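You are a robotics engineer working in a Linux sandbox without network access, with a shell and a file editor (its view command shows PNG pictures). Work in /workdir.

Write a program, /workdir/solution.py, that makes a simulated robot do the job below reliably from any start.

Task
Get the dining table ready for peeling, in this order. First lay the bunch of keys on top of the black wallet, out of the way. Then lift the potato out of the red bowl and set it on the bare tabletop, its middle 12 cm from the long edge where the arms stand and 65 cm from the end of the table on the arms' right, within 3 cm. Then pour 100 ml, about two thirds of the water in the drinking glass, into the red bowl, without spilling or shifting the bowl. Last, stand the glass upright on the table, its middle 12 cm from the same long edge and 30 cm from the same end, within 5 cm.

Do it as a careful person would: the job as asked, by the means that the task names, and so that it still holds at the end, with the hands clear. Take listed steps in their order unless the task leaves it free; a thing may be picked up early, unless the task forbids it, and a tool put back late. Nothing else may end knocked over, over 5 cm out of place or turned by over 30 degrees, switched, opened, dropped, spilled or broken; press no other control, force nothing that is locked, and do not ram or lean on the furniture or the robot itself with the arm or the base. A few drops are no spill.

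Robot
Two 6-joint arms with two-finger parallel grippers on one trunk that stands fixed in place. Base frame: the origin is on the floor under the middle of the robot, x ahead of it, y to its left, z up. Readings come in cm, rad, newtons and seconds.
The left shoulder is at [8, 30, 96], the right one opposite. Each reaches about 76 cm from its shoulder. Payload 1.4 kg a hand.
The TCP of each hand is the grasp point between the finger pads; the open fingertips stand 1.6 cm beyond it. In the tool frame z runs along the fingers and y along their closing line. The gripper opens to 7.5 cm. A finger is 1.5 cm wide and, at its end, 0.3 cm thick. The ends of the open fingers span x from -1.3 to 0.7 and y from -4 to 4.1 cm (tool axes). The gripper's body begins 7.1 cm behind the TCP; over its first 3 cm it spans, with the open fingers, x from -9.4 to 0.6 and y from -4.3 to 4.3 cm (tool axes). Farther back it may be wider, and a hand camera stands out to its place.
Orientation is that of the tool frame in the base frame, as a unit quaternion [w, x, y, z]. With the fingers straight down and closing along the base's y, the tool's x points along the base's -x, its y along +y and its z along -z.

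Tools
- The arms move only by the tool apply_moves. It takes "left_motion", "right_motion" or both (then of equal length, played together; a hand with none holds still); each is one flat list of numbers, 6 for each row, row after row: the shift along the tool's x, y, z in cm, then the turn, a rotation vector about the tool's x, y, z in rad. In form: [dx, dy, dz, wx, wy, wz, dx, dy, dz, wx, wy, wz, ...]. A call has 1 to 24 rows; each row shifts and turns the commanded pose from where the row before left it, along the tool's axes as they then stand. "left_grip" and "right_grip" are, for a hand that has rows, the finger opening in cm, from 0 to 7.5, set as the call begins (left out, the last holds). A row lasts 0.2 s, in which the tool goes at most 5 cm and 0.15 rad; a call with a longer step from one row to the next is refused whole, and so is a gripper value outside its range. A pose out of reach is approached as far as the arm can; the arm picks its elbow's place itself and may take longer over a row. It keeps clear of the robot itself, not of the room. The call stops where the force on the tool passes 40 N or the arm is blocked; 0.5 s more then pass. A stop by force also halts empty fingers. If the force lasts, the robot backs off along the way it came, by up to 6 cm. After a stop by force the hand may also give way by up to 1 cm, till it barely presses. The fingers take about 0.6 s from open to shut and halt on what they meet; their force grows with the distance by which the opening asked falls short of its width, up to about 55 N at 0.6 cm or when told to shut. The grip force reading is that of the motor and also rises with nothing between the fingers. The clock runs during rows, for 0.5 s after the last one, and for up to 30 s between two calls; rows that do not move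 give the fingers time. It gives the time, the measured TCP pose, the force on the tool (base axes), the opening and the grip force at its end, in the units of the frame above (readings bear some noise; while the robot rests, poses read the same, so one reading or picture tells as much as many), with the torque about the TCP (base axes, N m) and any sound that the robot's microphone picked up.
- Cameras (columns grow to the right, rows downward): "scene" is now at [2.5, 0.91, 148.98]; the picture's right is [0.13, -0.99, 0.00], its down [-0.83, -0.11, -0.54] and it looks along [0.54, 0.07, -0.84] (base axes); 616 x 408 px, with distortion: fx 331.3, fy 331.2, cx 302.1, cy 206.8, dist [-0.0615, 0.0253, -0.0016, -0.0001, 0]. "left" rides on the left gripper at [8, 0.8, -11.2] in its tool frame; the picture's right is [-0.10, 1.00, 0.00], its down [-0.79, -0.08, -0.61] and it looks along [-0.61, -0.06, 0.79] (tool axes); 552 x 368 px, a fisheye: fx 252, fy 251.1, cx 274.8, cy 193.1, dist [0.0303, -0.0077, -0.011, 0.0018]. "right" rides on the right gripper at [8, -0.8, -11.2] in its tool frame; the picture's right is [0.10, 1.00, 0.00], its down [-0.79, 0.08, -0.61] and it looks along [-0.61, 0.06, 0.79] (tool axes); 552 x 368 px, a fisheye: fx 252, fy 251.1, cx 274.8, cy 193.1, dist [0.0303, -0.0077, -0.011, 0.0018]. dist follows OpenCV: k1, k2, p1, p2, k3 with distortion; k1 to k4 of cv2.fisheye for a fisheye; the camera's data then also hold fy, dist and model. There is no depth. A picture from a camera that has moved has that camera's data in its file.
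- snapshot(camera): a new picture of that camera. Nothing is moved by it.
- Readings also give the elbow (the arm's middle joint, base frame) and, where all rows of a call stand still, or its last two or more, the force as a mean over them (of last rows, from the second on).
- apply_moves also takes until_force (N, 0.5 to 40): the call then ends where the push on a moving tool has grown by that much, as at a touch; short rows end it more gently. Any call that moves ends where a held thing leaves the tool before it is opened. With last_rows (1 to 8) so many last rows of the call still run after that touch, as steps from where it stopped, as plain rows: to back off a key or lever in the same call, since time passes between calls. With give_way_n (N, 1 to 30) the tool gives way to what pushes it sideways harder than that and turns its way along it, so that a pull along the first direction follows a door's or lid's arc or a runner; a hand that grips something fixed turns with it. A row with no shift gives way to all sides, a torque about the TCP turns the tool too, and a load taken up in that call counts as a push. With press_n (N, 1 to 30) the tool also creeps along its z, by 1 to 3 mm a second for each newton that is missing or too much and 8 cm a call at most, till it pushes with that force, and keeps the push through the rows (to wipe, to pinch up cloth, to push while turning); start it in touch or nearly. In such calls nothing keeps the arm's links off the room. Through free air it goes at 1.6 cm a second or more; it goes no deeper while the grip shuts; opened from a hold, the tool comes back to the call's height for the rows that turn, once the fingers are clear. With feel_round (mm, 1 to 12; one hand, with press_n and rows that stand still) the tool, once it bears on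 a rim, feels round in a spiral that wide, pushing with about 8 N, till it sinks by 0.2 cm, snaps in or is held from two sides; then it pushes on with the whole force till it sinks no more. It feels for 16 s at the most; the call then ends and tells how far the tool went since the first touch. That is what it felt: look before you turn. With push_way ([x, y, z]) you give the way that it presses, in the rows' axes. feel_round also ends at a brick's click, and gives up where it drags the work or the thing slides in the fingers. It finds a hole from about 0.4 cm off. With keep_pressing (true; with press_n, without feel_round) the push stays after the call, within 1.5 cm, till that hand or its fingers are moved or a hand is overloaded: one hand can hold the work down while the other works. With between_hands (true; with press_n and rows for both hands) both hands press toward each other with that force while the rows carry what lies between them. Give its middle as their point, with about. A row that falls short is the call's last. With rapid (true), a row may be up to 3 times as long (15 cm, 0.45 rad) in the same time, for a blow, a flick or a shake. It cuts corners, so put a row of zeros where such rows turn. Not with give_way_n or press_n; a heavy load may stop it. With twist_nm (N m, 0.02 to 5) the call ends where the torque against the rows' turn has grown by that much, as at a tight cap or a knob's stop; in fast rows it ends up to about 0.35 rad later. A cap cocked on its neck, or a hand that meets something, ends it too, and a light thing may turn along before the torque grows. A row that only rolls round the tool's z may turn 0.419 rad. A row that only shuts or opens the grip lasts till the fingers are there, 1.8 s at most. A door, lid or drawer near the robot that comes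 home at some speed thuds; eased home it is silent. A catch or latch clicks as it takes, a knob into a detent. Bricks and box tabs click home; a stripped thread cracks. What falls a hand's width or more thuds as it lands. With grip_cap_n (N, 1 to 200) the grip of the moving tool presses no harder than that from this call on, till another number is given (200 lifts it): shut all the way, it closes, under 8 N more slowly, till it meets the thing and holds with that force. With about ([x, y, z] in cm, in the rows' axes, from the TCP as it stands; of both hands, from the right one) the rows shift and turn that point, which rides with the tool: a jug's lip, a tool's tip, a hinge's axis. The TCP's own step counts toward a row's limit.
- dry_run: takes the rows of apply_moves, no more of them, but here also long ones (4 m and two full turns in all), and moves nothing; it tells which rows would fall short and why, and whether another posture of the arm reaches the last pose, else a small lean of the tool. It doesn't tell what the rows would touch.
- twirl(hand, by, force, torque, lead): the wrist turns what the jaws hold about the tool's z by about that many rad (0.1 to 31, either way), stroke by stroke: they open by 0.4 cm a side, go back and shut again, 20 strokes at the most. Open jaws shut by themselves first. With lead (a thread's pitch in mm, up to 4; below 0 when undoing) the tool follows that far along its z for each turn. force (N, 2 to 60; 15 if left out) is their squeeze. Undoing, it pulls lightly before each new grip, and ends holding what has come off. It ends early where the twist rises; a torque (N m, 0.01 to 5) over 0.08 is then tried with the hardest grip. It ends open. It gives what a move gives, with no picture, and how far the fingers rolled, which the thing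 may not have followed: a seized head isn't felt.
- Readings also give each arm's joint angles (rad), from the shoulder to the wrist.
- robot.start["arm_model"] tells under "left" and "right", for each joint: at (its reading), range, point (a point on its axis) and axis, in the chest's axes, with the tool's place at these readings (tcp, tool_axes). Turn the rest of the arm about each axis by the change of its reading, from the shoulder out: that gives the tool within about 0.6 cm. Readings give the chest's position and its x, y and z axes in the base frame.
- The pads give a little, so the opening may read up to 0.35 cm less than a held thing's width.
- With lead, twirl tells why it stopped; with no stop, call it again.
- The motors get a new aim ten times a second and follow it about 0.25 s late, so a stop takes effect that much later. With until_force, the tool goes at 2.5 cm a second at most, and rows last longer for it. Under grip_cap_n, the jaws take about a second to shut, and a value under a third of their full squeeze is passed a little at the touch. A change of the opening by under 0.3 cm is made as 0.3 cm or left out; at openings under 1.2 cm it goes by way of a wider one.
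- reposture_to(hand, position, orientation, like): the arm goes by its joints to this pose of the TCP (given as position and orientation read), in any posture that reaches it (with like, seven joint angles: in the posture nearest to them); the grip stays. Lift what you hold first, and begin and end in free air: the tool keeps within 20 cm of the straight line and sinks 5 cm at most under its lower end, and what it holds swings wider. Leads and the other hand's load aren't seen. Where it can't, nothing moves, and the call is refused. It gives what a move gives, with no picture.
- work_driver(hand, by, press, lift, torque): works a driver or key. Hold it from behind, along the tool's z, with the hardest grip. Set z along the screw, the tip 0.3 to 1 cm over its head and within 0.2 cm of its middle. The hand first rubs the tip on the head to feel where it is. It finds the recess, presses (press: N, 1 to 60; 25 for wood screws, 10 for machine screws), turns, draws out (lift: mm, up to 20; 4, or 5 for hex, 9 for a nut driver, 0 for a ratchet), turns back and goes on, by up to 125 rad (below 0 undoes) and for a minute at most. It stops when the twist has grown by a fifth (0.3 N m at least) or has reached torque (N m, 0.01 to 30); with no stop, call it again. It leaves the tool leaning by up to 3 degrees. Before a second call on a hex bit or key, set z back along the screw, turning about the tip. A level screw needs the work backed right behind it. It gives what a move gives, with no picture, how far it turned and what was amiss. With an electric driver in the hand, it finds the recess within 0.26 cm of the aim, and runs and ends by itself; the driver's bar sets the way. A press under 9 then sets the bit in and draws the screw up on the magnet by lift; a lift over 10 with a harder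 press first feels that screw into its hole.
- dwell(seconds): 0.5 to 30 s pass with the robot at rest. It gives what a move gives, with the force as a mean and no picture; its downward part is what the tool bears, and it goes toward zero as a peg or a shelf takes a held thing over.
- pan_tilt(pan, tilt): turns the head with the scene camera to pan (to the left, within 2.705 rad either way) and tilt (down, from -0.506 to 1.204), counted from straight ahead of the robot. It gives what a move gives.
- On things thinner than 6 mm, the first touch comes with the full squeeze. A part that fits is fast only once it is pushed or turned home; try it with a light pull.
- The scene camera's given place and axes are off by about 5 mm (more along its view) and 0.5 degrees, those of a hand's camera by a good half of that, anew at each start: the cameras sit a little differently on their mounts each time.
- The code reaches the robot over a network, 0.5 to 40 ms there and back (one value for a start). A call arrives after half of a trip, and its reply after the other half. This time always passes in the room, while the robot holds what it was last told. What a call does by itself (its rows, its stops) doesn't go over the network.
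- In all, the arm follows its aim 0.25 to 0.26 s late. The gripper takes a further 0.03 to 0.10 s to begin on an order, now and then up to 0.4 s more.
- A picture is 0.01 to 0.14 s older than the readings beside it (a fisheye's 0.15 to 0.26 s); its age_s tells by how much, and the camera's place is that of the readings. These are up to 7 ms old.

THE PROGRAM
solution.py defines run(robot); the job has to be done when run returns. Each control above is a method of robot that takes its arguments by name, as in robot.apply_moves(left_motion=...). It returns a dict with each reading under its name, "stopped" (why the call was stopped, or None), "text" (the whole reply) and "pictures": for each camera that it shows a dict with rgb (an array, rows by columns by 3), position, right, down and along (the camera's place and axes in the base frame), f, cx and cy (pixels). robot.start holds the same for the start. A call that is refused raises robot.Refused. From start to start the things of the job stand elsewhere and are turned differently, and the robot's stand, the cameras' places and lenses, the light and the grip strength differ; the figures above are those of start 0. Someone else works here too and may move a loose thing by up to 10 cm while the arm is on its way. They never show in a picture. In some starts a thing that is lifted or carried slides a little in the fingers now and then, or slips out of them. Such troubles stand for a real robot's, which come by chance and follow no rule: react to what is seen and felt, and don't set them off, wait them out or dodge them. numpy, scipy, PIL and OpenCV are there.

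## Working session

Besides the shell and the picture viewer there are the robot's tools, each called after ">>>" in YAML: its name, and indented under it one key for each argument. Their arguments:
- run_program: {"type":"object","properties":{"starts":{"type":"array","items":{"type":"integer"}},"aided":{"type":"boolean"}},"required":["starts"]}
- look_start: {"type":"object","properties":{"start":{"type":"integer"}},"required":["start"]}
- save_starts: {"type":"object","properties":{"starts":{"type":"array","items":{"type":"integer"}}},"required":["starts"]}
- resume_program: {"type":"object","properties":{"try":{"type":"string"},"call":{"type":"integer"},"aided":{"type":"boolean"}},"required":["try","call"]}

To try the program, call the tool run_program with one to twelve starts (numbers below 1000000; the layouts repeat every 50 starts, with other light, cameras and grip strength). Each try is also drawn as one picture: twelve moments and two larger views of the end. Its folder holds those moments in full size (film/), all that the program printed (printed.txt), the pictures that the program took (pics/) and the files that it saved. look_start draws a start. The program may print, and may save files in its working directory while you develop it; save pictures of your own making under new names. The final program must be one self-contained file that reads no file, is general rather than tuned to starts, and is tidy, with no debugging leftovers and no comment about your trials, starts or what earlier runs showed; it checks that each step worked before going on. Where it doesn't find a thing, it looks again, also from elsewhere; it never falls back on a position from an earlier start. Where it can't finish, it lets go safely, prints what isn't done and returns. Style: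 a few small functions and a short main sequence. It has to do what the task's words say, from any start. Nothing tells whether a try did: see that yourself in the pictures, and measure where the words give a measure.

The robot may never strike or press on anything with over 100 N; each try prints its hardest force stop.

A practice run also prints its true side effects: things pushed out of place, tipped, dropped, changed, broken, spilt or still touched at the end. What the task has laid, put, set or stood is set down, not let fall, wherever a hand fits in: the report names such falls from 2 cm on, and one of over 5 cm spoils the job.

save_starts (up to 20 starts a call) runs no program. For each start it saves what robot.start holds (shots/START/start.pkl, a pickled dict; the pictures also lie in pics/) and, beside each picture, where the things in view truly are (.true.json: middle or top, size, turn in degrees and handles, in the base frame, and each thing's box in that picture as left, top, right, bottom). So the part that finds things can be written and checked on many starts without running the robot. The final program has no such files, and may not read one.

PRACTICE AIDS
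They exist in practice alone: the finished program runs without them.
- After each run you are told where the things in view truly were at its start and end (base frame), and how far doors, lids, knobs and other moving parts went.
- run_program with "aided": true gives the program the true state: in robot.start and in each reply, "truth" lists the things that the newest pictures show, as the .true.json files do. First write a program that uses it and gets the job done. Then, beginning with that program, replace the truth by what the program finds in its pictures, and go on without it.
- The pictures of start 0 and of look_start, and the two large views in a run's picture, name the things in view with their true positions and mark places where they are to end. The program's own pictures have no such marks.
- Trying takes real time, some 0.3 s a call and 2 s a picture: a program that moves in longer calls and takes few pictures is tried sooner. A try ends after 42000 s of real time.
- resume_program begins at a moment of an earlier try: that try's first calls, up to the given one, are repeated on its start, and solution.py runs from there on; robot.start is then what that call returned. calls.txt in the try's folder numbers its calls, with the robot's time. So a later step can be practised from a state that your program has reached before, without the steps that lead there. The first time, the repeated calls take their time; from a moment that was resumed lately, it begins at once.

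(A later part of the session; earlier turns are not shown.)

>>> run_program:
  starts: [207,258,261,262,263,264,265,266,267,268,269,300]
  aided: true

```text
start 207: the program ran to its end; ended at 367 s after 206 calls; force stops 0; side effects: glass tipped; spilled 56 ml or g; glass was dropped, not set down; something was spilt; picture: runs/052_start207/film.png
truly, at the start (base frame, cm): bunch of keys middle [51.8, 5.6, 79.3], turned -17.0 degrees; wallet middle [53.4, 24.4, 79.9], turned 139.0 degrees; potato middle [61.0, -18.0, 81.7], turned 180.0 degrees; dining table top [87.0, 5.0, 79.0], turned -180.0 degrees; glass middle [60.4, -51.1, 84.5], turned 86.0 degrees; bowl middle [61.0, -18.0, 82.0], turned -180.0 degrees; charging plug middle [79.8, 25.4, 79.4], turned -108.0 degrees
truly, at the end (base frame, cm): bunch of keys middle [54.8, 23.4, 81.1], turned -26.0 degrees; wallet middle [54.1, 24.4, 79.9], turned 139.0 degrees; potato middle [58.8, -0.2, 81.2], turned -151.0 degrees; dining table top [87.0, 5.0, 79.0], turned -180.0 degrees; glass middle [67.1, -44.7, 82.0], turned -102.0 degrees; bowl middle [61.0, -18.0, 82.0], turned 180.0 degrees
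 keys left tcp-truth [-0.71  0.8   1.25] then [ 0.07 -0.11 -0.06] w 4.36 pitch 41 delta 63
64   hand wallet q 0.69 [ 0.39  0.01 -0.24 -1.33] at [53.79 24.41]
   [call 65 stopped: stopped in row 6 (left hand): the held thing left the tool; the commanded pose is now the measured one ]
Trouble: the hand does not hold the keys
74   head potato q 0.88 [1.33 0.07 0.01 0.16] at [ 62.33 -17.93]
74   head wallet q 0.70 [0.37 0.04 0.03 2.72] at [53.77 24.44]
83 took keys left tcp-truth [-1.61 -2.15  0.12] then [ 0.27 -0.07  0.05] w 2.44 pitch 42 delta 12
88   hand wallet q 0.72 [ 0.53  0.17 -0.14  1.42] at [53.93 24.57]
95 set down at [51.04 24.49 82.27]
100   head bowl q 0.91 [ 0.82 -0.11 -0.    4.98] at [ 61.82 -18.11]
100   head potato q 0.88 [1.34 0.07 0.02 0.36] at [ 62.34 -17.93]
110   hand bowl q 0.84 [-0.05  0.3   0.1   2.08] at [ 60.95 -17.7 ]
115 took potato right tcp-truth [0.46 0.36 0.71] then [-0.14  0.08 -0.47] w 5.59 pitch 43 delta 179
125 set down at [58.86  0.26 81.45]
131   head bowl q 0.91 [ 0.69 -0.07  0.02  0.99] at [ 61.69 -18.07]
135   hand glass q 0.65 [  0.33  -0.18  -0.19 -86.34] at [ 60.73 -51.28]
135   level 7.33 q 0.81 ml 150.9
138   hand glass q 0.68 [  0.13  -0.18  -0.16 -79.43] at [ 60.53 -51.28]
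143 took glass right tcp-truth [ 0.2  -0.05  0.03] then [-0.03 -0.16  0.04] w 5.87 pitch 27 delta 107
148   held slide [ 0.05  0.09 -0.16] q 0.47 tilt 1.4 2 err [ 0.33 -0.22 -0.08]
151   head bowl q 0.91 [ 0.63 -0.06  0.04  2.17] at [ 61.63 -18.06]
157   held slide [ 0.11  0.06 -0.19] q 0.39 tilt 1.2 1 err [ 0.32  0.24 -0.32]
157   head bowl q 0.92 [ 0.62 -0.06  0.03  5.01] at [ 61.62 -18.06]
157 path [0.51 0.85] elbow 1.05 foot [5.01 0.   2.44]
168 LET DOWN at check 3 0.0
170   held slide [-0.06 -0.08  0.35] q 0.31 tilt 3.0 88 err [-7.83  9.9  12.02]
Trouble: the hand does not hold the glass
180   head bowl q 0.88 [0.35 0.04 0.09 5.27] at [ 61.35 -17.96]
180   head glass q 0.36 [ 12.41  63.55   0.   -71.5 ] at [79.51 18.85]
183   head glass q 0.31 [ 11.86  62.62   0.03 -74.94] at [78.96 17.92]
186   head glass q 0.35 [12.03 63.6   0.03 88.1 ] at [79.13 18.9 ]
191   hand glass q 0.20 [  0.9   64.11  -0.05 -70.7 ] at [68.   19.41]
195   hand glass q 0.27 [ 14.28  70.51   0.19 -66.88] at [81.38 25.81]
201   hand glass q 0.23 [-10.36  44.3   -0.05 -84.75] at [56.74 -0.4 ]
205   hand glass q 0.34 [ -2.77   0.53   0.01 -84.  ] at [ 64.33 -44.17]
Not found: glass
Not done: pour the water into the bowl; stand the glass in its place
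calls 206 cpu 45

start 258: the program ran to its end; ended at 284 s after 178 calls; force stops 0; side effects: none; picture: runs/052_start258/film.png
truly, at the start (base frame, cm): bunch of keys middle [55.9, -3.7, 79.3], turned 180.0 degrees; wallet middle [57.2, 33.2, 79.9], turned 122.0 degrees; potato middle [66.0, -23.0, 81.7], turned 180.0 degrees; dining table top [92.0, 0.0, 79.0], turned -180.0 degrees; bowl middle [66.0, -23.0, 82.0], turned -180.0 degrees
truly, at the end (base frame, cm): bunch of keys middle [58.1, 33.4, 81.1], turned -156.0 degrees; wallet middle [57.2, 33.2, 79.9], turned 122.0 degrees; potato middle [63.7, -5.2, 81.2], turned -159.0 degrees; dining table top [92.0, 0.0, 79.0], turned -180.0 degrees; glass middle [63.8, -40.9, 84.5], turned -159.0 degrees; bowl middle [66.0, -23.0, 82.0], turned 180.0 degrees
16 table [ 0.12 -0.32  0.25] 0.38
19   head potato q 0.88 [ 1.17 -0.62  0.    2.25] at [ 67.17 -23.62]
29   hand keys q 0.82 [0.03 0.12 0.47 1.09] at [55.93 -3.58]
35 took keys left tcp-truth [0.78 0.05 1.28] then [ 0.09  0.01 -0.05] w 4.3 pitch 41 delta 198
40   hand wallet q 0.64 [ 0.21  0.31 -0.1   1.03] at [57.41 33.51]
48 set down at [58.21 33.77 82.33]
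53   head potato q 0.87 [ 1.17 -0.66 -0.    2.15] at [ 67.17 -23.66]
63   hand bowl q 0.82 [-0.14  0.26 -0.02  3.53] at [ 65.86 -22.74]
68 took potato right tcp-truth [0.34 0.51 0.66] then [-0.42 -0.1  -0.39] w 5.59 pitch 43 delta 178
78 set down at [63.18 -5.29 81.48]
88   hand glass q 0.62 [ 0.02 -0.19 -0.16  3.27] at [ 58.62 -40.59]
88   level 7.34 q 0.77 ml 151.2
91   hand glass q 0.59 [ -0.06   0.13  -0.16 -10.67] at [ 58.54 -40.27]
96 took glass right tcp-truth [ 0.17  0.22 -0.22] then [ 0.01 -0.03 -0.07] w 6.26 pitch 27 delta 188
101   held slide [-0.05 -0.02 -0.15] q 0.39 tilt 1.3 1 err [-0.16  0.22 -0.02]
104   head bowl q 0.89 [ 0.22 -0.37  0.07 -6.36] at [ 66.22 -23.37]
110 LET DOWN at check 2 6.33
112   held slide [-0.04  0.11 -3.88] q 0.45 tilt 3.9 0 err [ 0.14  0.41 -0.11]
119 set down at [ 62.56 -38.32  88.09]
Trouble: the glass has slid in the fingers
124   head bowl q 0.89 [ 0.35 -0.34  0.07  5.08] at [ 66.35 -23.34]
128   hand glass q 0.62 [ -0.07   0.04  -0.26 -28.35] at [ 62.63 -38.46]
128   level 7.36 q 0.74 ml 151.5
131   hand glass q 0.61 [ -0.05   0.15  -0.22 -27.53] at [ 62.65 -38.35]
136 took glass right tcp-truth [ 0.11  0.23 -0.16] then [0. 0. 0.] w 6.12 pitch 26 delta 214
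141   held slide [-0.23 -0.11 -0.15] q 0.40 tilt 1.4 2 err [-0.11  0.27  0.06]
144   head bowl q 0.89 [ 0.22 -0.37  0.07  8.35] at [ 66.22 -23.37]
150   held slide [-0.24 -0.08 -0.14] q 0.39 tilt 0.2 1 err [-0.17  0.06  0.05]
150   head bowl q 0.89 [ 0.2  -0.36  0.07 -9.61] at [ 66.2  -23.36]
150 path [0.41 0.85] elbow 0.96 foot [ 4.84 -0.    2.24]
159   held slide [-0.19 -0.14 -0.09] q 0.44 tilt 1.3 1 err [-0.14  0.3  -0.06]
168 set down at [ 63.25 -40.38  84.33]
173   hand glass q 0.64 [  0.02  -0.05  -0.33 -21.91] at [ 63.82 -40.95]
173   level 3.22 q 0.52 ml 50.9
178   head bowl q 0.86 [-0.17 -0.23  0.07 10.09] at [ 65.83 -23.23]
178   head wallet q 0.72 [ 0.13 -0.4  -0.01  2.49] at [57.33 32.8 ]
The table is ready.
calls 178 cpu 35

start 261: the program ran to its end; ended at 276 s after 159 calls; force stops 0; side effects: glass tipped; spilled 60 ml or g; glass was dropped, not set down; something was spilt; picture: runs/052_start261/film.png
truly, at the start (base frame, cm): bunch of keys middle [63.2, 12.1, 79.3], turned 23.0 degrees; wallet middle [61.0, 36.4, 79.9], turned 109.0 degrees; potato middle [61.0, -13.0, 81.7], turned 180.0 degrees; dining table top [87.0, 10.0, 79.0], turned -180.0 degrees; glass middle [68.1, -40.5, 84.5], turned -55.0 degrees; bowl middle [61.0, -13.0, 82.0], turned -180.0 degrees; charging plug middle [79.8, 30.4, 79.4], turned -108.0 degrees
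truly, at the end (base frame, cm): bunch of keys middle [62.0, 35.9, 81.1], turned 31.0 degrees; wallet middle [61.0, 36.4, 79.9], turned 109.0 degrees; potato middle [58.4, 4.8, 81.2], turned -146.0 degrees; dining table top [87.0, 10.0, 79.0], turned -180.0 degrees; glass middle [68.1, -32.4, 82.0], turned -91.0 degrees; bowl middle [60.9, -13.1, 82.0], turned 180.0 degrees
16 table [ 0.03 -0.24  0.41] 0.41
29   hand keys q 0.84 [ 0.01 -0.26  0.54  1.31] at [63.21 11.84]
35 took keys left tcp-truth [-1.67 -0.71  1.25] then [ 0.37 -0.11  0.06] w 4.3 pitch 42 delta 21
40   hand wallet q 0.69 [ 0.29 -0.01  0.05  1.42] at [61.29 36.39]
47 set down at [60.01 35.74 82.42]
52   head wallet q 0.73 [-0.03 -0.21 -0.   -1.69] at [60.97 36.19]
62   hand bowl q 0.76 [-0.27  0.15  0.21 -2.78] at [ 60.73 -12.85]
67 took potato right tcp-truth [0.14 0.35 0.63] then [-0.13 -0.05 -0.42] w 5.58 pitch 44 delta 180
78 set down at [58.27  4.91 81.42]
84   head wallet q 0.73 [-0.04 -0.26  0.01 -1.29] at [60.96 36.14]
88   hand glass q 0.62 [ 0.01 -0.15  0.08 55.14] at [ 68.11 -40.65]
88   level 7.34 q 0.71 ml 151.0
91   hand glass q 0.61 [-0.25  0.25  0.17 60.03] at [ 67.85 -40.25]
96 took glass right tcp-truth [-0.32  0.12 -0.18] then [ 0.03  0.08 -0.13] w 6.27 pitch 27 delta 315
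102   held slide [ 0.15 -0.06  0.06] q 0.42 tilt 0.4 1 err [-0.02  0.4   0.4 ]
105   head bowl q 0.91 [ 0.07 -0.37  0.08 -3.18] at [ 60.97 -13.47]
111   held slide [0.1  0.01 0.12] q 0.39 tilt 1.1 2 err [-0.18  0.46  0.15]
111   head bowl q 0.91 [-0.17 -0.49  0.06 -6.18] at [ 60.73 -13.59]
111 path [0.59 0.85] elbow 1.26 foot [4.61 0.   2.38]
122 LET DOWN at check 3 0.0
124   held slide [-0.66 -0.03  0.37] q 0.28 tilt 4.2 88 err [-9.88  2.16 12.47]
Trouble: the hand does not hold the glass
133   head bowl q 0.88 [-0.22 -0.34  0.1   0.94] at [ 60.68 -13.44]
133   head wallet q 0.73 [-0.03 -0.25  0.01 -1.16] at [60.97 36.15]
133   head glass q 0.37 [ 10.75  55.33   0.01 -88.87] at [78.85 22.93]
136   head glass q 0.37 [ -3.08   0.33  -0.01 -85.15] at [ 65.02 -32.07]
139   head glass q 0.38 [10.86 55.6   0.01 87.11] at [78.96 23.2 ]
144   hand glass q 0.21 [ -0.65  39.21   0.13 -86.04] at [67.45  6.81]
148   hand glass q 0.31 [ 12.51  61.71   0.25 -79.24] at [80.61 29.31]
154   hand glass q 0.20 [-11.41  36.41   0.03 -87.03] at [56.69  4.01]
158   hand glass q 0.27 [ -2.66   0.02  -0.1  -81.56] at [ 65.44 -32.38]
Not found: glass
Not done: pour the water into the bowl; stand the glass in its place
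calls 159 cpu 34

start 262: the program ran to its end; ended at 279 s after 158 calls; force stops 0; side effects: glass tipped; spilled 50 ml or g; glass was dropped, not set down; something was spilt; picture: runs/052_start262/film.png
truly, at the start (base frame, cm): bunch of keys middle [58.8, 16.9, 79.3], turned -148.0 degrees; wallet middle [71.1, 28.3, 79.9], turned 84.0 degrees; potato middle [66.0, -18.0, 81.7], turned 180.0 degrees; dining table top [92.0, 5.0, 79.0], turned -180.0 degrees; glass middle [74.3, -34.9, 84.5], turned 173.0 degrees; bowl middle [66.0, -18.0, 82.0], turned -180.0 degrees
truly, at the end (base frame, cm): bunch of keys middle [72.0, 27.8, 81.1], turned -113.0 degrees; wallet middle [71.1, 28.3, 79.9], turned 84.0 degrees; potato middle [63.4, -0.3, 81.2], turned -152.0 degrees; dining table top [92.0, 5.0, 79.0], turned -180.0 degrees; glass middle [71.6, -39.0, 82.0], turned -113.0 degrees; bowl middle [66.0, -18.0, 82.0], turned 180.0 degrees
16 table [ 0.18 -0.32 -0.24] 0.36
19   head wallet q 0.73 [ 0.1  -0.54 -0.01 -0.79] at [71.2  27.76]
29   hand keys q 0.76 [-0.14  0.21  0.46  1.12] at [58.66 17.11]
35 took keys left tcp-truth [0.63 0.83 1.25] then [ 0.19 -0.02  0.06] w 4.42 pitch 41 delta 247
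40   hand wallet q 0.71 [ 0.47 -0.21 -0.04 -0.77] at [71.57 28.09]
47 set down at [72.08 29.11 82.41]
53   head potato q 0.83 [ 1.12 -0.54  0.   -0.97] at [ 67.12 -18.54]
53   head wallet q 0.72 [ 0.19 -0.56  0.   -0.62] at [71.29 27.74]
63   hand bowl q 0.80 [ 0.1  -0.1  -0.05 -4.29] at [ 66.1 -18.1]
67 took potato right tcp-truth [ 0.46 -0.08  0.58] then [ 0.01 -0.02 -0.22] w 5.58 pitch 44 delta 181
77 set down at [63.28 -0.28 81.59]
83   head wallet q 0.72 [ 0.23 -0.54 -0.   -0.94] at [71.33 27.76]
88   hand glass q 0.57 [ 0.09  0.01 -0.06  2.69] at [ 74.39 -34.89]
88   level 7.32 q 0.69 ml 150.5
91   hand glass q 0.53 [-0.01  0.11 -0.21 13.86] at [ 74.29 -34.79]
96 took glass right tcp-truth [0.11 0.04 0.61] then [ 0.08 -0.08 -0.15] w 6.38 pitch 23 delta 177
102   held slide [ 0.52  0.06 -0.26] q 0.35 tilt 0.4 1 err [ 0.34  0.05 -0.11]
105   head bowl q 0.88 [ 0.14 -0.51  0.08 -0.56] at [ 66.14 -18.51]
111   held slide [ 0.16 -0.02 -0.01] q 0.36 tilt 0.3 2 err [ 0.19  0.01 -0.33]
111   head bowl q 0.88 [ 0.16 -0.51  0.07 -3.68] at [ 66.16 -18.51]
111 path [0.49 0.95] elbow 1.00 foot [5.56 0.06 2.79]
120 LET DOWN at check 3 0.0
122   held slide [-0.62 -0.11  0.08] q 0.27 tilt 3.3 88 err [-8.4   3.54 11.95]
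Trouble: the hand does not hold the glass
132   head bowl q 0.84 [-0.12 -0.41  0.09  0.15] at [ 65.88 -18.41]
132   head wallet q 0.72 [ 0.17 -0.53 -0.01 -0.69] at [71.27 27.77]
132   head glass q 0.37 [ -3.03   1.23  -0.01 -70.06] at [ 68.57 -37.77]
135   head glass q 0.44 [ -3.26   1.13  -0.05 -65.92] at [ 68.34 -37.87]
138   head glass q 0.27 [ -2.93   0.94   0.   -70.18] at [ 68.67 -38.06]
143   hand glass q 0.19 [  1.39  57.69  -0.17 -70.12] at [72.99 18.69]
147   hand glass q 0.14 [ -3.81  71.79  -0.02 -68.36] at [67.79 32.79]
153   hand glass q 0.17 [-10.74  38.17   0.13 -65.94] at [60.86 -0.83]
157   hand glass q 0.19 [ -3.02   0.87  -0.05 -69.33] at [ 68.58 -38.13]
Not found: glass
Not done: pour the water into the bowl; stand the glass in its place
calls 158 cpu 32

start 263: the program ran to its end; ended at 244 s after 144 calls; force stops 0; side effects: none; picture: runs/052_start263/film.png
truly, at the start (base frame, cm): bunch of keys middle [63.9, 13.4, 79.3], turned -101.0 degrees; wallet middle [60.5, 28.3, 79.9], turned -76.0 degrees; potato middle [61.0, -18.0, 81.7], turned 180.0 degrees; dining table top [87.0, 5.0, 79.0], turned -180.0 degrees; glass middle [50.8, -46.6, 84.5], turned 167.0 degrees; bowl middle [61.0, -18.0, 82.0], turned -180.0 degrees; charging plug middle [79.8, 25.4, 79.4], turned -108.0 degrees
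truly, at the end (base frame, cm): bunch of keys middle [61.0, 28.2, 81.1], turned -71.0 degrees; wallet middle [60.5, 28.3, 79.9], turned -76.0 degrees; potato middle [58.5, 1.0, 81.2], turned -148.0 degrees; dining table top [87.0, 5.0, 79.0], turned -180.0 degrees; glass middle [57.4, -33.6, 84.5], turned -163.0 degrees; bowl middle [61.0, -18.0, 82.0], turned -180.0 degrees
16 table [ 0.42  1.06 -0.06] 0.34
19   head potato q 0.84 [ 1.17  0.71  0.01 -1.99] at [ 62.17 -17.29]
19   head wallet q 0.72 [ 0.27  0.77 -0.   -0.72] at [60.77 29.07]
29   hand keys q 0.88 [-0.02 -0.06  0.5   1.17] at [63.88 13.34]
35 took keys left tcp-truth [-0.47  1.33  1.37] then [ 0.21 -0.07  0.  ] w 4.37 pitch 41 delta 291
40   hand wallet q 0.69 [0.04 0.04 0.07 5.39] at [60.54 28.34]
47 set down at [59.65 29.34 82.47]
53   head potato q 0.84 [ 1.19  0.74  0.01 -2.14] at [ 62.19 -17.26]
53   head wallet q 0.72 [ 0.35  0.79 -0.02 -0.5 ] at [60.85 29.09]
63   hand bowl q 0.86 [ 0.19 -0.2  -0.01  6.07] at [ 61.19 -18.2 ]
67 took potato right tcp-truth [ 0.29 -0.12  0.63] then [ 0.03 -0.06 -0.25] w 5.59 pitch 44 delta 182
77 set down at [58.53  1.12 81.58]
83   head potato q 0.77 [ 0.3   1.17  0.01 -4.07] at [58.8   2.17]
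83   head wallet q 0.72 [ 0.32  0.76 -0.    0.01] at [60.82 29.06]
87   hand glass q 0.60 [-0.17 -0.35  0.17 12.74] at [ 50.63 -46.95]
87   level 7.28 q 0.74 ml 149.6
90   hand glass q 0.60 [-0.44 -0.27  0.15 16.34] at [ 50.36 -46.87]
95 took glass right tcp-truth [-0.49 -0.52 -0.16] then [ 0.07  0.06 -0.03] w 6.24 pitch 26 delta 188
100   held slide [-0.23 -0.05  0.29] q 0.41 tilt 0.6 2 err [-0.64 -0.11  0.25]
103   head bowl q 0.90 [0.47 0.78 0.03 3.58] at [ 61.47 -17.22]
109 LET DOWN at check 2 6.15
111   held slide [-1.1   0.09 -3.44] q 0.21 tilt 4.1 0 err [0.34 0.2  0.33]
111   head bowl q 0.89 [ 0.37  0.78  0.04 -7.19] at [ 61.37 -17.22]
111 path [0.53 0.85] elbow 1.14 foot [4.79 0.   2.29]
123   held slide [-1.19  0.17 -1.81] q 0.29 tilt 0.2 4 err [0.26 0.12 1.92]
130 set down at [ 58.51 -34.06  86.12]
Trouble: the glass has slid in the fingers
135   head bowl q 0.87 [0.24 0.85 0.08 4.03] at [ 61.24 -17.15]
135   head wallet q 0.72 [ 0.37  0.82 -0.   -0.59] at [60.87 29.12]
135   head glass q 0.57 [  1.08   0.35  -0.07 -13.17] at [ 58.48 -33.25]
139   hand glass q 0.60 [ -0.1   -0.13  -0.04 -17.76] at [ 57.3  -33.73]
139   level 3.32 q 0.42 ml 53.1
144   head bowl q 0.87 [0.22 0.83 0.08 1.8 ] at [ 61.22 -17.17]
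144   head potato q 0.77 [ 0.26  1.17  0.01 -5.07] at [58.76  2.17]
144   head wallet q 0.72 [ 0.33  0.78 -0.01 -0.37] at [60.83 29.08]
144   head glass q 0.60 [ -0.21   1.32   0.08 -12.51] at [ 57.19 -32.28]
The table is ready.
calls 144 cpu 40

start 264: the program ran to its end; ended at 273 s after 159 calls; force stops 0; side effects: glass tipped; spilled 45 ml or g; glass was dropped, not set down; something was spilt; picture: runs/052_start264/film.png
truly, at the start (base frame, cm): bunch of keys middle [57.6, 0.2, 79.3], turned 108.0 degrees; wallet middle [61.3, 20.2, 79.9], turned 105.0 degrees; potato middle [61.0, -18.0, 81.7], turned 180.0 degrees; dining table top [87.0, 5.0, 79.0], turned -180.0 degrees; glass middle [64.2, -31.4, 84.5], turned -73.0 degrees; bowl middle [61.0, -18.0, 82.0], turned -180.0 degrees; charging plug middle [79.8, 25.4, 79.4], turned -108.0 degrees
truly, at the end (base frame, cm): bunch of keys middle [62.0, 20.3, 81.1], turned 102.0 degrees; wallet middle [61.3, 20.2, 79.9], turned 105.0 degrees; potato middle [58.4, 0.0, 81.2], turned -148.0 degrees; dining table top [87.0, 5.0, 79.0], turned -180.0 degrees; glass middle [60.4, -43.7, 82.0], turned -167.0 degrees; bowl middle [61.0, -18.0, 82.0], turned 180.0 degrees
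16 table [0.16 0.07 0.36] 0.40
29   hand keys q 0.83 [-0.09 -0.32  0.53  3.16] at [57.51 -0.12]
35 took keys left tcp-truth [-0.15 -1.22  1.27] then [ 0.13 -0.06 -0.01] w 4.37 pitch 42 delta 110
40   hand wallet q 0.72 [ 0.28 -0.15  0.01  2.18] at [61.58 20.05]
47 set down at [61.53 19.08 82.36]
63   hand bowl q 0.84 [ 0.02  0.25 -0.1  -1.98] at [ 61.02 -17.75]
67 took potato right tcp-truth [0.34 0.2  0.56] then [ 0.03 -0.   -0.2 ] w 5.58 pitch 43 delta 182
78 set down at [58.47  0.24 81.56]
89   hand glass q 0.51 [-0.18 -0.13 -0.04 73.46] at [ 64.02 -31.53]
89   level 7.29 q 0.71 ml 149.8
92   hand glass q 0.52 [-0.3   0.03 -0.2  82.4 ] at [ 63.9  -31.37]
97 took glass right tcp-truth [-0.17  0.16 -0.19] then [ 0.05  0.01 -0.07] w 6.16 pitch 27 delta 259
102   held slide [-0.19  0.06  0.  ] q 0.28 tilt 1.2 1 err [-0.42 -0.01  0.14]
105   head bowl q 0.92 [ 0.13 -0.19  0.06 -4.87] at [ 61.13 -18.19]
111   held slide [-0.14 -0.18 -0.12] q 0.34 tilt 0.5 1 err [-0.32  0.07  0.03]
111   head bowl q 0.93 [ 0.15 -0.18  0.04 13.25] at [ 61.15 -18.18]
111 path [0.51 0.85] elbow 1.31 foot [ 4.76 -0.    2.19]
121 LET DOWN at check 3 0.0
123   held slide [-0.16 -0.17 -0.18] q 0.33 tilt 3.7 87 err [-1.72  8.52 11.69]
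Trouble: the hand does not hold the glass
133   head bowl q 0.89 [-0.02  0.04  0.11  5.86] at [ 60.98 -17.96]
133   head glass q 0.37 [ 18.65  62.41   0.02 -15.47] at [79.05 18.71]
136   head glass q 0.34 [18.09 61.68  0.03 -9.8 ] at [78.49 17.98]
139   head glass q 0.36 [18.55 62.59  0.   -6.77] at [78.95 18.89]
144   hand glass q 0.19 [ -4.04  43.86  -0.04 -12.77] at [56.36  0.16]
148   hand glass q 0.30 [21.69 69.16  0.08 -3.29] at [82.09 25.46]
154   hand glass q 0.21 [-3.89 43.18  0.02 -9.89] at [56.51 -0.52]
158   hand glass q 0.23 [  0.5   -1.69  -0.04 -10.57] at [ 60.9  -45.39]
Not found: glass
Not done: pour the water into the bowl; stand the glass in its place
calls 159 cpu 33

start 265: the program ran to its end; ended at 287 s after 173 calls; force stops 0; side effects: none; picture: runs/052_start265/film.png
truly, at the start (base frame, cm): bunch of keys middle [54.1, 5.4, 79.3], turned 168.0 degrees; wallet middle [61.5, 17.8, 79.9], turned -53.0 degrees; potato middle [61.0, -13.0, 81.7], turned 180.0 degrees; dining table top [87.0, 10.0, 79.0], turned -180.0 degrees; glass middle [62.4, -38.3, 84.5], turned -90.0 degrees; bowl middle [61.0, -13.0, 82.0], turned -180.0 degrees; charging plug middle [79.8, 30.4, 79.4], turned -108.0 degrees
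truly, at the end (base frame, cm): bunch of keys middle [61.7, 18.3, 81.1], turned -173.0 degrees; wallet middle [61.5, 17.8, 79.9], turned -53.0 degrees; potato middle [58.2, 5.0, 81.2], turned -142.0 degrees; dining table top [87.0, 10.0, 79.0], turned -180.0 degrees; glass middle [59.3, -30.1, 84.5], turned -44.0 degrees; bowl middle [61.0, -13.0, 82.0], turned 180.0 degrees
16 table [0.45 0.08 0.18] 0.41
19   head potato q 0.90 [ 1.3  -0.04  0.01  0.33] at [ 62.3  -13.04]
29   hand keys q 0.72 [-0.16 -0.23  0.47  0.59] at [53.94  5.17]
35 took keys left tcp-truth [ 0.65 -0.27  1.32] then [ 0.15 -0.03 -0.05] w 4.29 pitch 41 delta 200
40   hand wallet q 0.62 [-0.23 -0.11  0.12  1.23] at [61.27 17.69]
48 set down at [62.21 17.93 82.37]
54   head potato q 0.90 [ 1.27 -0.06  0.   -4.15] at [ 62.27 -13.06]
64   hand bowl q 0.87 [ 0.13  0.03 -0.1   8.55] at [ 61.13 -12.97]
69 took potato right tcp-truth [0.45 0.26 0.65] then [-0.21 -0.06 -0.41] w 5.57 pitch 43 delta 184
79 set down at [58.54  5.13 81.44]
89   hand glass q 0.71 [-0.13 -0.16  0.01 86.44] at [ 62.27 -38.46]
89   level 7.30 q 0.78 ml 150.0
92   hand glass q 0.69 [-0.4   0.02  0.11 84.56] at [ 62.   -38.28]
97 took glass right tcp-truth [-0.43 -0.05 -0.25] then [0. 0. 0.] w 6.12 pitch 27 delta 278
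102   held slide [-0.18  0.03  0.27] q 0.43 tilt 1.0 2 err [-0.42 -0.03  0.36]
105   head bowl q 0.91 [ 0.21 -0.11  0.06 -0.68] at [ 61.21 -13.11]
111   held slide [-0.17  0.11  0.33] q 0.37 tilt 0.9 0 err [-0.34  0.29  0.25]
111   head bowl q 0.91 [ 0.26 -0.11  0.05  0.15] at [ 61.26 -13.11]
111 path [0.6  0.85] elbow 1.21 foot [4.67 0.   2.39]
122 LET DOWN at check 3 0.0
124   held slide [-0.56 -0.04  0.07] q 0.30 tilt 4.2 0 err [-0.83  0.92  9.64]
   [call 128 stopped: stopped in row 4 (right hand): the arm was blocked (hand on something outside); the commanded pose is now the measured one ]
Trouble: the hand does not hold the glass
136   head bowl q 0.88 [-0.06 -0.03  0.1  -3.37] at [ 60.94 -13.03]
140   hand glass q 0.67 [-0.15 -0.01 -0.06 61.59] at [ 59.25 -30.51]
140   level 3.44 q 0.67 ml 55.9
143   hand glass q 0.66 [-0.35  0.11 -0.01 46.25] at [ 59.05 -30.39]
148 took glass right tcp-truth [-0.24  0.24 -0.25] then [ 0.   -0.07 -0.09] w 6.29 pitch 27 delta 316
152   held slide [-0.12 -0.04  0.18] q 0.39 tilt 1.2 1 err [-0.49  0.01  0.28]
155   held slide [-0.1  -0.06  0.11] q 0.39 tilt 0.2 0 err [-0.44  0.29  0.2 ]
163 set down at [ 58.56 -29.92  84.16]
168   hand glass q 0.68 [-0.19 -0.01 -0.08 57.11] at [ 59.11 -30.11]
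168   level 3.42 q 0.69 ml 55.5
173   head bowl q 0.87 [-0.07 -0.03  0.1   7.41] at [ 60.93 -13.03]
The table is ready.
calls 173 cpu 38

start 266: the program ran to its end; ended at 302 s after 190 calls; force stops 0; side effects: none; picture: runs/052_start266/film.png
truly, at the start (base frame, cm): bunch of keys middle [56.1, 2.2, 79.3], turned -46.0 degrees; wallet middle [56.5, 33.3, 79.9], turned 48.0 degrees; potato middle [61.0, -18.0, 81.7], turned 180.0 degrees; dining table top [87.0, 5.0, 79.0], turned -180.0 degrees; glass middle [50.1, -44.4, 84.5], turned 10.0 degrees; bowl middle [61.0, -18.0, 82.0], turned -180.0 degrees; charging plug middle [79.8, 25.4, 79.4], turned -108.0 degrees
truly, at the end (base frame, cm): bunch of keys middle [59.2, 32.5, 81.1], turned -22.0 degrees; wallet middle [56.5, 33.3, 79.9], turned 48.0 degrees; potato middle [59.3, 0.6, 81.2], turned -152.0 degrees; dining table top [87.0, 5.0, 79.0], turned -180.0 degrees; glass middle [60.0, -34.9, 84.5], turned 30.0 degrees; bowl middle [61.0, -18.1, 82.0], turned 180.0 degrees
-0.05 -0.49] at [56.77 33.33]
59 set down at [55.12 33.07 82.49]
64   head potato q 0.80 [1.44 0.04 0.   1.44] at [ 62.44 -17.96]
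64   head wallet q 0.69 [ 0.65  0.18 -0.01  1.23] at [57.15 33.48]
64   head glass q 0.58 [ 0.1   0.72  0.03 -5.44] at [ 50.2  -43.68]
74   hand bowl q 0.81 [-0.26 -0.06  0.18 -4.46] at [ 60.74 -18.06]
79 took potato right tcp-truth [0.17 0.03 0.65] then [-0.1  -0.05 -0.5 ] w 5.59 pitch 43 delta 178
89 set down at [58.94  0.76 81.35]
95   head bowl q 0.87 [0.78 0.32 0.04 4.56] at [ 61.78 -17.78]
95   head wallet q 0.68 [ 0.64  0.18 -0.01  1.22] at [57.14 33.48]
95   head glass q 0.59 [ 0.1   0.73  0.03 -8.69] at [ 50.2  -43.67]
99   hand glass q 0.58 [-0.02 -0.27 -0.02 -6.47] at [ 50.08 -44.67]
99   level 7.32 q 0.73 ml 150.7
102   hand glass q 0.58 [ -0.4   -0.16   0.08 -13.84] at [ 49.7  -44.56]
107 took glass right tcp-truth [-0.35 -0.14 -0.21] then [0.16 0.06 0.02] w 5.85 pitch 27 delta 28
112   held slide [-0.28 -0.18  0.19] q 0.46 tilt 0.5 1 err [-0.35  0.12  0.27]
115   head bowl q 0.87 [0.73 0.34 0.06 4.56] at [ 61.73 -17.76]
121 LET DOWN at check 2 6.22
123   held slide [-0.98 -0.21 -3.15] q 0.43 tilt 3.2 3 err [-0.23  0.17  0.01]
130 set down at [ 59.17 -33.85  87.46]
Trouble: the glass has slid in the fingers
135   head bowl q 0.87 [0.74 0.31 0.05 1.98] at [ 61.74 -17.79]
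135   head wallet q 0.68 [ 0.71  0.19 -0.    1.07] at [57.21 33.49]
135   head glass q 0.60 [  0.8    0.17  -0.05 -24.32] at [ 59.5  -34.03]
139   hand glass q 0.62 [ -0.17  -0.13  -0.03 -26.39] at [ 58.53 -34.33]
139   level 7.32 q 0.71 ml 150.6
142   hand glass q 0.60 [ -0.51  -0.15   0.06 -38.23] at [ 58.19 -34.35]
147 took glass right tcp-truth [-0.25 -0.18  0.03] then [ 0.01  0.15 -0.  ] w 6.22 pitch 26 delta 36
152   held slide [ 0.24 -0.14  0.13] q 0.37 tilt 1.1 1 err [-0.25 -0.08  0.12]
155   head bowl q 0.86 [ 0.42  0.18  0.04 -4.27] at [ 61.42 -17.92]
161   held slide [ 0.27 -0.12  0.14] q 0.36 tilt 0.1 2 err [-0.21  0.03  0.09]
161   head bowl q 0.87 [ 0.73  0.34  0.06 -3.3 ] at [ 61.73 -17.76]
161 path [0.52 0.85] elbow 1.16 foot [ 5.07 -0.    2.22]
171   held slide [ 0.31 -0.13  0.06] q 0.37 tilt 0.3 2 err [-0.08  0.24  0.06]
180 set down at [ 58.9  -34.43  84.53]
185   hand glass q 0.62 [ -0.16  -0.1   -0.12 -31.43] at [ 59.84 -35.  ]
185   level 3.51 q 0.65 ml 57.4
190   head bowl q 0.83 [  0.22   0.45   0.07 -12.48] at [ 61.22 -17.65]
190   head wallet q 0.68 [0.78 0.16 0.   0.88] at [57.28 33.46]
The table is ready.
calls 190 cpu 41

start 267: the program ran to its end; ended at 410 s after 236 calls; force stops 0; side effects: none; picture: runs/052_start267/film.png
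truly, at the start (base frame, cm): bunch of keys middle [65.7, 2.8, 79.3], turned -98.0 degrees; wallet middle [61.7, 24.2, 79.9], turned 25.0 degrees; potato middle [61.0, -18.0, 81.7], turned 180.0 degrees; dining table top [87.0, 5.0, 79.0], turned -180.0 degrees; glass middle [63.6, -41.3, 84.5], turned 59.0 degrees; bowl middle [61.0, -18.0, 82.0], turned -180.0 degrees; charging plug middle [79.8, 25.4, 79.4], turned -108.0 degrees
truly, at the end (base frame, cm): bunch of keys middle [62.7, 24.3, 81.1], turned -77.0 degrees; wallet middle [61.7, 24.3, 79.9], turned 25.0 degrees; potato middle [58.6, 0.8, 81.2], turned -148.0 degrees; dining table top [87.0, 5.0, 79.0], turned -180.0 degrees; glass middle [59.3, -34.3, 84.5], turned 59.0 degrees; bowl middle [61.0, -18.0, 82.0], turned 180.0 degrees
] then [ 0.21 -0.03  0.02] w 4.35 pitch 42 delta 290
85   hand wallet q 0.70 [ 0.58  0.29 -0.11  0.95] at [62.28 24.49]
92 set down at [61.45 25.72 82.39]
98   head bowl q 0.91 [ 0.87  0.23 -0.   10.55] at [ 61.87 -17.77]
98   head potato q 0.86 [ 1.48  0.37  0.01 -2.19] at [ 62.48 -17.63]
108   hand bowl q 0.85 [ 0.22 -0.12 -0.04  0.01] at [ 61.22 -18.12]
112 took potato right tcp-truth [ 0.52 -0.08  0.32] then [ 0.    0.06 -0.16] w 5.58 pitch 44 delta 182
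122 set down at [58.8   0.83 81.36]
128   head bowl q 0.91 [ 0.66  0.34  0.04 10.67] at [ 61.66 -17.66]
132   hand glass q 0.67 [  0.1    0.06  -0.12 -59.31] at [ 63.7  -41.24]
132   level 7.33 q 0.77 ml 150.9
135   hand glass q 0.66 [ -0.12  -0.08  -0.09 -52.06] at [ 63.48 -41.38]
140 took glass right tcp-truth [-0.01 -0.06 -0.02] then [-0.02  0.01 -0.11] w 5.83 pitch 26 delta 70
146   held slide [ 0.28 -0.07 -0.11] q 0.47 tilt 0.1 0 err [ 0.29 -0.11  0.04]
149   head bowl q 0.91 [0.61 0.35 0.04 3.64] at [ 61.61 -17.65]
155   held slide [ 0.09 -0.06 -0.33] q 0.40 tilt 0.4 1 err [ 0.14  0.3  -0.03]
155   head bowl q 0.91 [  0.64   0.35   0.04 -10.14] at [ 61.64 -17.65]
155 path [0.52 0.85] elbow 1.24 foot [ 4.84 -0.    2.33]
166 LET DOWN at check 3 0.0
168   held slide [-0.29  0.01 -0.53] q 0.28 tilt 4.5 0 err [-1.09 -0.23  9.44]
   [call 172 stopped: stopped in row 3 (right hand): the arm was blocked (hand on something outside); the commanded pose is now the measured one ]
Trouble: the hand does not hold the glass
180   head bowl q 0.88 [0.37 0.47 0.05 1.6 ] at [ 61.37 -17.53]
184   hand glass q 0.62 [ -0.01   0.16  -0.19 -54.55] at [ 60.29 -34.04]
184   level 5.30 q 0.76 ml 99.5
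187   hand glass q 0.62 [ -0.07  -0.03  -0.22 -60.01] at [ 60.23 -34.23]
192 took glass right tcp-truth [ 0.11 -0.19  0.06] then [-0.02 -0.01 -0.11] w 5.95 pitch 26 delta 62
197   held slide [ 0.25  0.13 -0.16] q 0.38 tilt 1.1 2 err [ 0.26  0.04 -0.12]
200   head bowl q 0.88 [0.28 0.42 0.06 2.75] at [ 61.28 -17.58]
206   held slide [ 0.31  0.09 -0.09] q 0.36 tilt 0.2 1 err [ 0.27  0.05 -0.1 ]
206   head bowl q 0.88 [0.28 0.42 0.05 1.97] at [ 61.28 -17.58]
206 path [0.52 0.85] elbow 1.27 foot [4.96 0.   2.27]
217   held slide [ 0.24  0.12 -0.27] q 0.39 tilt 0.1 1 err [ 0.29  0.29 -0.18]
226 set down at [ 58.72 -34.33  84.45]
231   hand glass q 0.62 [ -0.12  -0.06  -0.17 -51.65] at [ 59.18 -34.36]
231   level 3.38 q 0.65 ml 54.5
236   head bowl q 0.87 [0.23 0.51 0.06 4.43] at [ 61.23 -17.49]
The table is ready.
calls 236 cpu 53

start 268: the program ran to its end; ended at 274 s after 179 calls; force stops 0; side effects: none; picture: runs/052_start268/film.png
truly, at the start (base frame, cm): bunch of keys middle [63.4, 15.2, 79.3], turned -170.0 degrees; wallet middle [67.5, 31.2, 79.9], turned 35.0 degrees; potato middle [66.0, -23.0, 81.7], turned 180.0 degrees; dining table top [92.0, 0.0, 79.0], turned -180.0 degrees; glass middle [63.3, -55.1, 84.5], turned 155.0 degrees; bowl middle [66.0, -23.0, 82.0], turned -180.0 degrees
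truly, at the end (base frame, cm): bunch of keys middle [68.1, 31.5, 81.1], turned -157.0 degrees; wallet middle [67.5, 31.1, 79.9], turned 35.0 degrees; potato middle [62.8, -6.0, 81.2], turned -160.0 degrees; dining table top [92.0, 0.0, 79.0], turned -180.0 degrees; glass middle [63.2, -41.3, 84.5], turned 151.0 degrees; bowl middle [66.0, -23.0, 82.0], turned -180.0 degrees
16 table [-0.36 -0.58  0.55] 0.35
29   hand keys q 0.86 [-0.04  0.21  0.51  2.02] at [63.36 15.41]
35 took keys left tcp-truth [0.7  0.41 1.18] then [ 0.17 -0.15  0.1 ] w 4.29 pitch 41 delta 196
40   hand wallet q 0.68 [ 0.35  0.21 -0.18  2.52] at [67.85 31.41]
47 set down at [68.75 31.58 82.38]
63   hand bowl q 0.70 [ 0.28 -0.21  0.09 -3.72] at [ 66.28 -23.21]
68 took potato right tcp-truth [ 0.58 -0.25  0.56] then [0.04 0.05 0.03] w 5.57 pitch 44 delta 177
78 set down at [62.95 -5.46 81.79]
88   hand glass q 0.53 [ 0.67 -0.14 -0.1  12.04] at [ 63.97 -55.24]
88   level 7.44 q 0.69 ml 153.8
93   hand glass q 0.56 [ 0.18 -0.11  0.17 24.39] at [ 63.48 -55.21]
98 took glass right tcp-truth [ 0.31 -0.06 -0.03] then [0.16 0.15 0.08] w 6.31 pitch 27 delta 179
104   held slide [-0.11  0.04  0.3 ] q 0.43 tilt 1.0 1 err [0.33 0.34 0.51]
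107   head bowl q 0.90 [-0.5  -0.65  0.08 11.61] at [ 65.5  -23.65]
113 LET DOWN at check 2 6.58
115   held slide [-0.53 -0.02 -3.17] q 0.42 tilt 4.9 3 err [0.17 0.47 0.02]
122 set down at [ 61.71 -39.54  87.72]
Trouble: the glass has slid in the fingers
127   head bowl q 0.90 [-0.46 -0.66  0.06 11.09] at [ 65.54 -23.66]
131   hand glass q 0.51 [ 0.19  0.07 -0.1  25.74] at [ 60.49 -40.13]
131   level 7.33 q 0.66 ml 150.7
134   hand glass q 0.50 [ 0.1   0.21 -0.05 20.68] at [ 60.4  -39.99]
139 took glass right tcp-truth [ 0.24  0.22 -0.02] then [ 0.05  0.04 -0.03] w 5.9 pitch 27 delta 164
144   held slide [-0.22 -0.06  0.08] q 0.43 tilt 1.5 2 err [0.01 0.37 0.21]
147   head bowl q 0.90 [-0.48 -0.66  0.07 13.78] at [ 65.52 -23.66]
153   held slide [-0.25 -0.14  0.13] q 0.35 tilt 0.3 2 err [0.01 0.09 0.18]
153   head bowl q 0.90 [-0.48 -0.66  0.07 -2.14] at [ 65.52 -23.66]
153 path [0.41 0.85] elbow 1.00 foot [ 4.95 -0.    2.28]
162   held slide [-0.09 -0.15  0.08] q 0.42 tilt 0.5 1 err [0.12 0.37 0.16]
171 set down at [ 62.82 -40.62  84.44]
174   hand glass q 0.58 [ 0.2  -0.04 -0.13 29.79] at [ 63.4  -41.34]
174   level 3.29 q 0.51 ml 52.6
179   head bowl q 0.87 [-0.71 -0.55  0.11  4.89] at [ 65.29 -23.55]
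The table is ready.
calls 179 cpu 35

start 269: the program ran to its end; ended at 621 s after 395 calls; force stops 0; side effects: glass tipped; spilled 52 ml or g; something was spilt; picture: runs/052_start269/film.png
truly, at the start (base frame, cm): bunch of keys middle [53.2, 16.7, 79.3], turned -134.0 degrees; wallet middle [53.0, 40.7, 79.9], turned 92.0 degrees; potato middle [61.0, -13.0, 81.7], turned 180.0 degrees; dining table top [87.0, 10.0, 79.0], turned -180.0 degrees; glass middle [54.1, -34.0, 84.5], turned -100.0 degrees; bowl middle [61.0, -13.0, 82.0], turned -180.0 degrees; charging plug middle [79.8, 30.4, 79.4], turned -108.0 degrees
truly, at the end (base frame, cm): bunch of keys middle [54.3, 41.0, 81.1], turned -97.0 degrees; wallet middle [53.0, 40.7, 79.9], turned 92.0 degrees; potato middle [59.3, 5.0, 81.2], turned -142.0 degrees; dining table top [87.0, 10.0, 79.0], turned -180.0 degrees; glass middle [65.2, -35.4, 82.0], turned -114.0 degrees; bowl middle [61.0, -13.0, 82.0], turned 180.0 degrees
79 -33.96]
Trouble: the hand's camera does not find the glass
299   head bowl q 0.86 [ 0.3   0.11  0.12 -4.51] at [ 61.3  -12.89]
299   head glass q 0.57 [ -2.54   1.68  -0.09 -59.2 ] at [ 62.66 -33.72]
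303   hand glass q 0.23 [ -3.17   2.16  -0.11 -59.13] at [ 62.03 -33.24]
306   hand glass q 0.23 [ -2.84   2.05   0.12 -63.48] at [ 62.36 -33.35]
311   hand glass q 0.25 [  4.    -9.3   -0.06 -72.24] at [ 69.2 -44.7]
315   hand glass q 0.34 [ -1.99   1.61   0.08 -71.61] at [ 63.21 -33.79]
319   hand glass q 0.23 [ -2.38   1.74   0.08 -63.51] at [ 62.82 -33.66]
Trouble: the hand's camera does not find the glass
323   head bowl q 0.86 [0.29 0.12 0.14 1.16] at [ 61.29 -12.88]
323   head glass q 0.58 [ -2.56   1.68  -0.09 -61.31] at [ 62.64 -33.72]
327   hand glass q 0.24 [ -2.     1.51  -0.34 -72.46] at [ 63.2  -33.89]
330   hand glass q 0.23 [ -3.01   1.86  -0.26 -66.47] at [ 62.19 -33.54]
335   hand glass q 0.24 [  3.95  -9.35   0.01 -64.54] at [ 69.15 -44.75]
339   hand glass q 0.33 [ -2.1    1.39   0.01 -60.12] at [ 63.1  -34.01]
343   hand glass q 0.23 [ -2.43   1.41   0.04 -68.25] at [ 62.77 -33.99]
Trouble: the hand's camera does not find the glass
347   head bowl q 0.85 [0.29 0.12 0.13 0.55] at [ 61.29 -12.88]
347   head glass q 0.57 [ -2.55   1.68  -0.09 -74.81] at [ 62.65 -33.72]
351   hand glass q 0.25 [ -3.21   2.15  -0.09 -68.08] at [ 61.99 -33.25]
354   hand glass q 0.23 [ -3.11   1.87  -0.2  -68.95] at [ 62.09 -33.53]
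359   hand glass q 0.25 [ -2.7    1.76   0.05 -63.41] at [ 62.5  -33.64]
363   hand glass q 0.35 [ -2.05   1.62   0.01 -59.68] at [ 63.15 -33.78]
367   hand glass q 0.23 [ -2.94   1.97   0.19 -62.2 ] at [ 62.26 -33.43]
Trouble: the hand's camera does not find the glass
371   head bowl q 0.86 [0.29 0.12 0.12 1.54] at [ 61.29 -12.88]
371   head glass q 0.58 [ -2.47   1.64  -0.08 -73.05] at [ 62.73 -33.76]
375   hand glass q 0.24 [ -2.95   2.18  -0.24 -69.36] at [ 62.25 -33.22]
378   hand glass q 0.23 [ -2.81   1.93   0.05 -65.37] at [ 62.39 -33.47]
383   hand glass q 0.24 [ -2.52   2.05  -0.09 -72.35] at [ 62.68 -33.35]
387   hand glass q 0.35 [ -1.97   1.6    0.04 -62.95] at [ 63.23 -33.8 ]
391   hand glass q 0.22 [ -3.01   1.99   0.19 -56.54] at [ 62.19 -33.41]
Trouble: the hand's camera does not find the glass
395   head bowl q 0.86 [0.3  0.11 0.12 2.63] at [ 61.3  -12.89]
395   head glass q 0.58 [ -2.58   1.71  -0.08 -57.1 ] at [ 62.62 -33.69]
Not done: pour the water into the bowl; stand the glass in its place
calls 395 cpu 119

start 300: the program ran to its end; ended at 327 s after 202 calls; force stops 0; side effects: none; picture: runs/052_start300/film.png
truly, at the start (base frame, cm): bunch of keys middle [55.2, 14.4, 79.3], turned 88.0 degrees; wallet middle [69.0, 33.9, 79.9], turned -4.0 degrees; potato middle [66.0, -13.0, 81.7], turned 180.0 degrees; dining table top [92.0, 10.0, 79.0], turned -180.0 degrees; glass middle [68.0, -39.2, 84.5], turned -62.0 degrees; bowl middle [66.0, -13.0, 82.0], turned -180.0 degrees
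truly, at the end (base frame, cm): bunch of keys middle [69.2, 34.4, 81.1], turned 74.0 degrees; wallet middle [69.0, 33.9, 79.9], turned -4.0 degrees; potato middle [62.3, 5.3, 81.2], turned -146.0 degrees; dining table top [92.0, 10.0, 79.0], turned -180.0 degrees; glass middle [62.5, -29.8, 84.5], turned -64.0 degrees; bowl middle [66.0, -13.0, 82.0], turned 180.0 degrees
d in row 5 (left hand): the held thing left the tool; the commanded pose is now the measured one ]
Trouble: the hand does not hold the keys
50   hand keys q 0.81 [0.12 0.07 0.54 1.76] at [54.82 14.87]
56 took keys left tcp-truth [-0.67 -1.3   1.39] then [ 0.3   0.03 -0.05] w 4.33 pitch 42 delta 66
61   hand wallet q 0.68 [ 0.25  0.42 -0.15  1.07] at [69.25 34.32]
68 set down at [68.35 33.22 82.44]
84   hand bowl q 0.85 [-0.06  0.21 -0.14 -5.23] at [ 65.94 -12.79]
89 took potato right tcp-truth [0.28 0.28 0.57] then [-0.15 -0.2  -0.43] w 5.59 pitch 43 delta 182
99 set down at [62.26  5.54 81.35]
105   head bowl q 0.90 [-0.83  0.05  0.06 -0.79] at [ 65.17 -12.95]
105   head potato q 0.84 [-1.05  0.71  0.02 -1.39] at [61.25  6.01]
109   hand glass q 0.69 [-0.05  0.17 -0.18 55.04] at [ 67.95 -39.03]
109   level 7.32 q 0.76 ml 150.5
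112   hand glass q 0.66 [ 0.05  0.26 -0.28 61.74] at [ 68.05 -38.94]
117 took glass right tcp-truth [ 0.14  0.41 -0.21] then [ 0.02 -0.01 -0.02] w 6.19 pitch 27 delta 306
123   held slide [-0.31 -0.13 -0.1 ] q 0.46 tilt 0.8 1 err [-0.11  0.37  0.07]
126   head bowl q 0.91 [-0.98 -0.06  0.05  4.99] at [ 65.02 -13.06]
132 LET DOWN at check 2 6.16
134   held slide [-0.17 -0.2  -3.3 ] q 0.41 tilt 4.3 4 err [-0.05  0.46 -0.21]
141 set down at [ 63.67 -29.25  87.57]
Trouble: the glass has slid in the fingers
149   head bowl q 0.90 [-0.88  0.02  0.05  7.12] at [ 65.12 -12.98]
149   head potato q 0.84 [-1.07  0.71  0.02 -1.7 ] at [61.23  6.01]
153   hand glass q 0.65 [-0.29  0.15 -0.2  63.17] at [ 63.81 -29.55]
153   level 7.21 q 0.75 ml 147.7
156   hand glass q 0.62 [-0.23 -0.03 -0.35 49.77] at [ 63.87 -29.73]
161 took glass right tcp-truth [-0.03 -0.04 -0.19] then [-0.01  0.22 -0.06] w 5.93 pitch 27 delta 300
166   held slide [-0.3  -0.14 -0.26] q 0.37 tilt 1.2 2 err [-0.38  0.09  0.01]
169   head bowl q 0.91 [-0.98 -0.07  0.05 13.37] at [ 65.02 -13.07]
175   held slide [ 0.28 -0.09 -0.33] q 0.35 tilt 0.7 1 err [ 0.18  0.14 -0.2 ]
175   head bowl q 0.91 [-0.86  0.    0.06  2.95] at [ 65.14 -13.  ]
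175 path [0.58 0.95] elbow 1.14 foot [ 4.77 -0.    2.21]
184   held slide [ 0.34 -0.1  -0.39] q 0.42 tilt 0.4 1 err [ 0.24  0.38 -0.25]
194 set down at [ 62.03 -29.46  84.65]
197   hand glass q 0.61 [-0.31  0.14 -0.15 63.82] at [ 62.19 -29.66]
197   level 3.24 q 0.51 ml 51.4
202   head bowl q 0.87 [-1.19  0.22  0.13 -8.01] at [ 64.81 -12.78]
202   head potato q 0.84 [-1.05  0.73  0.01 -2.62] at [61.25  6.03]
The table is ready.
calls 202 cpu 42
```

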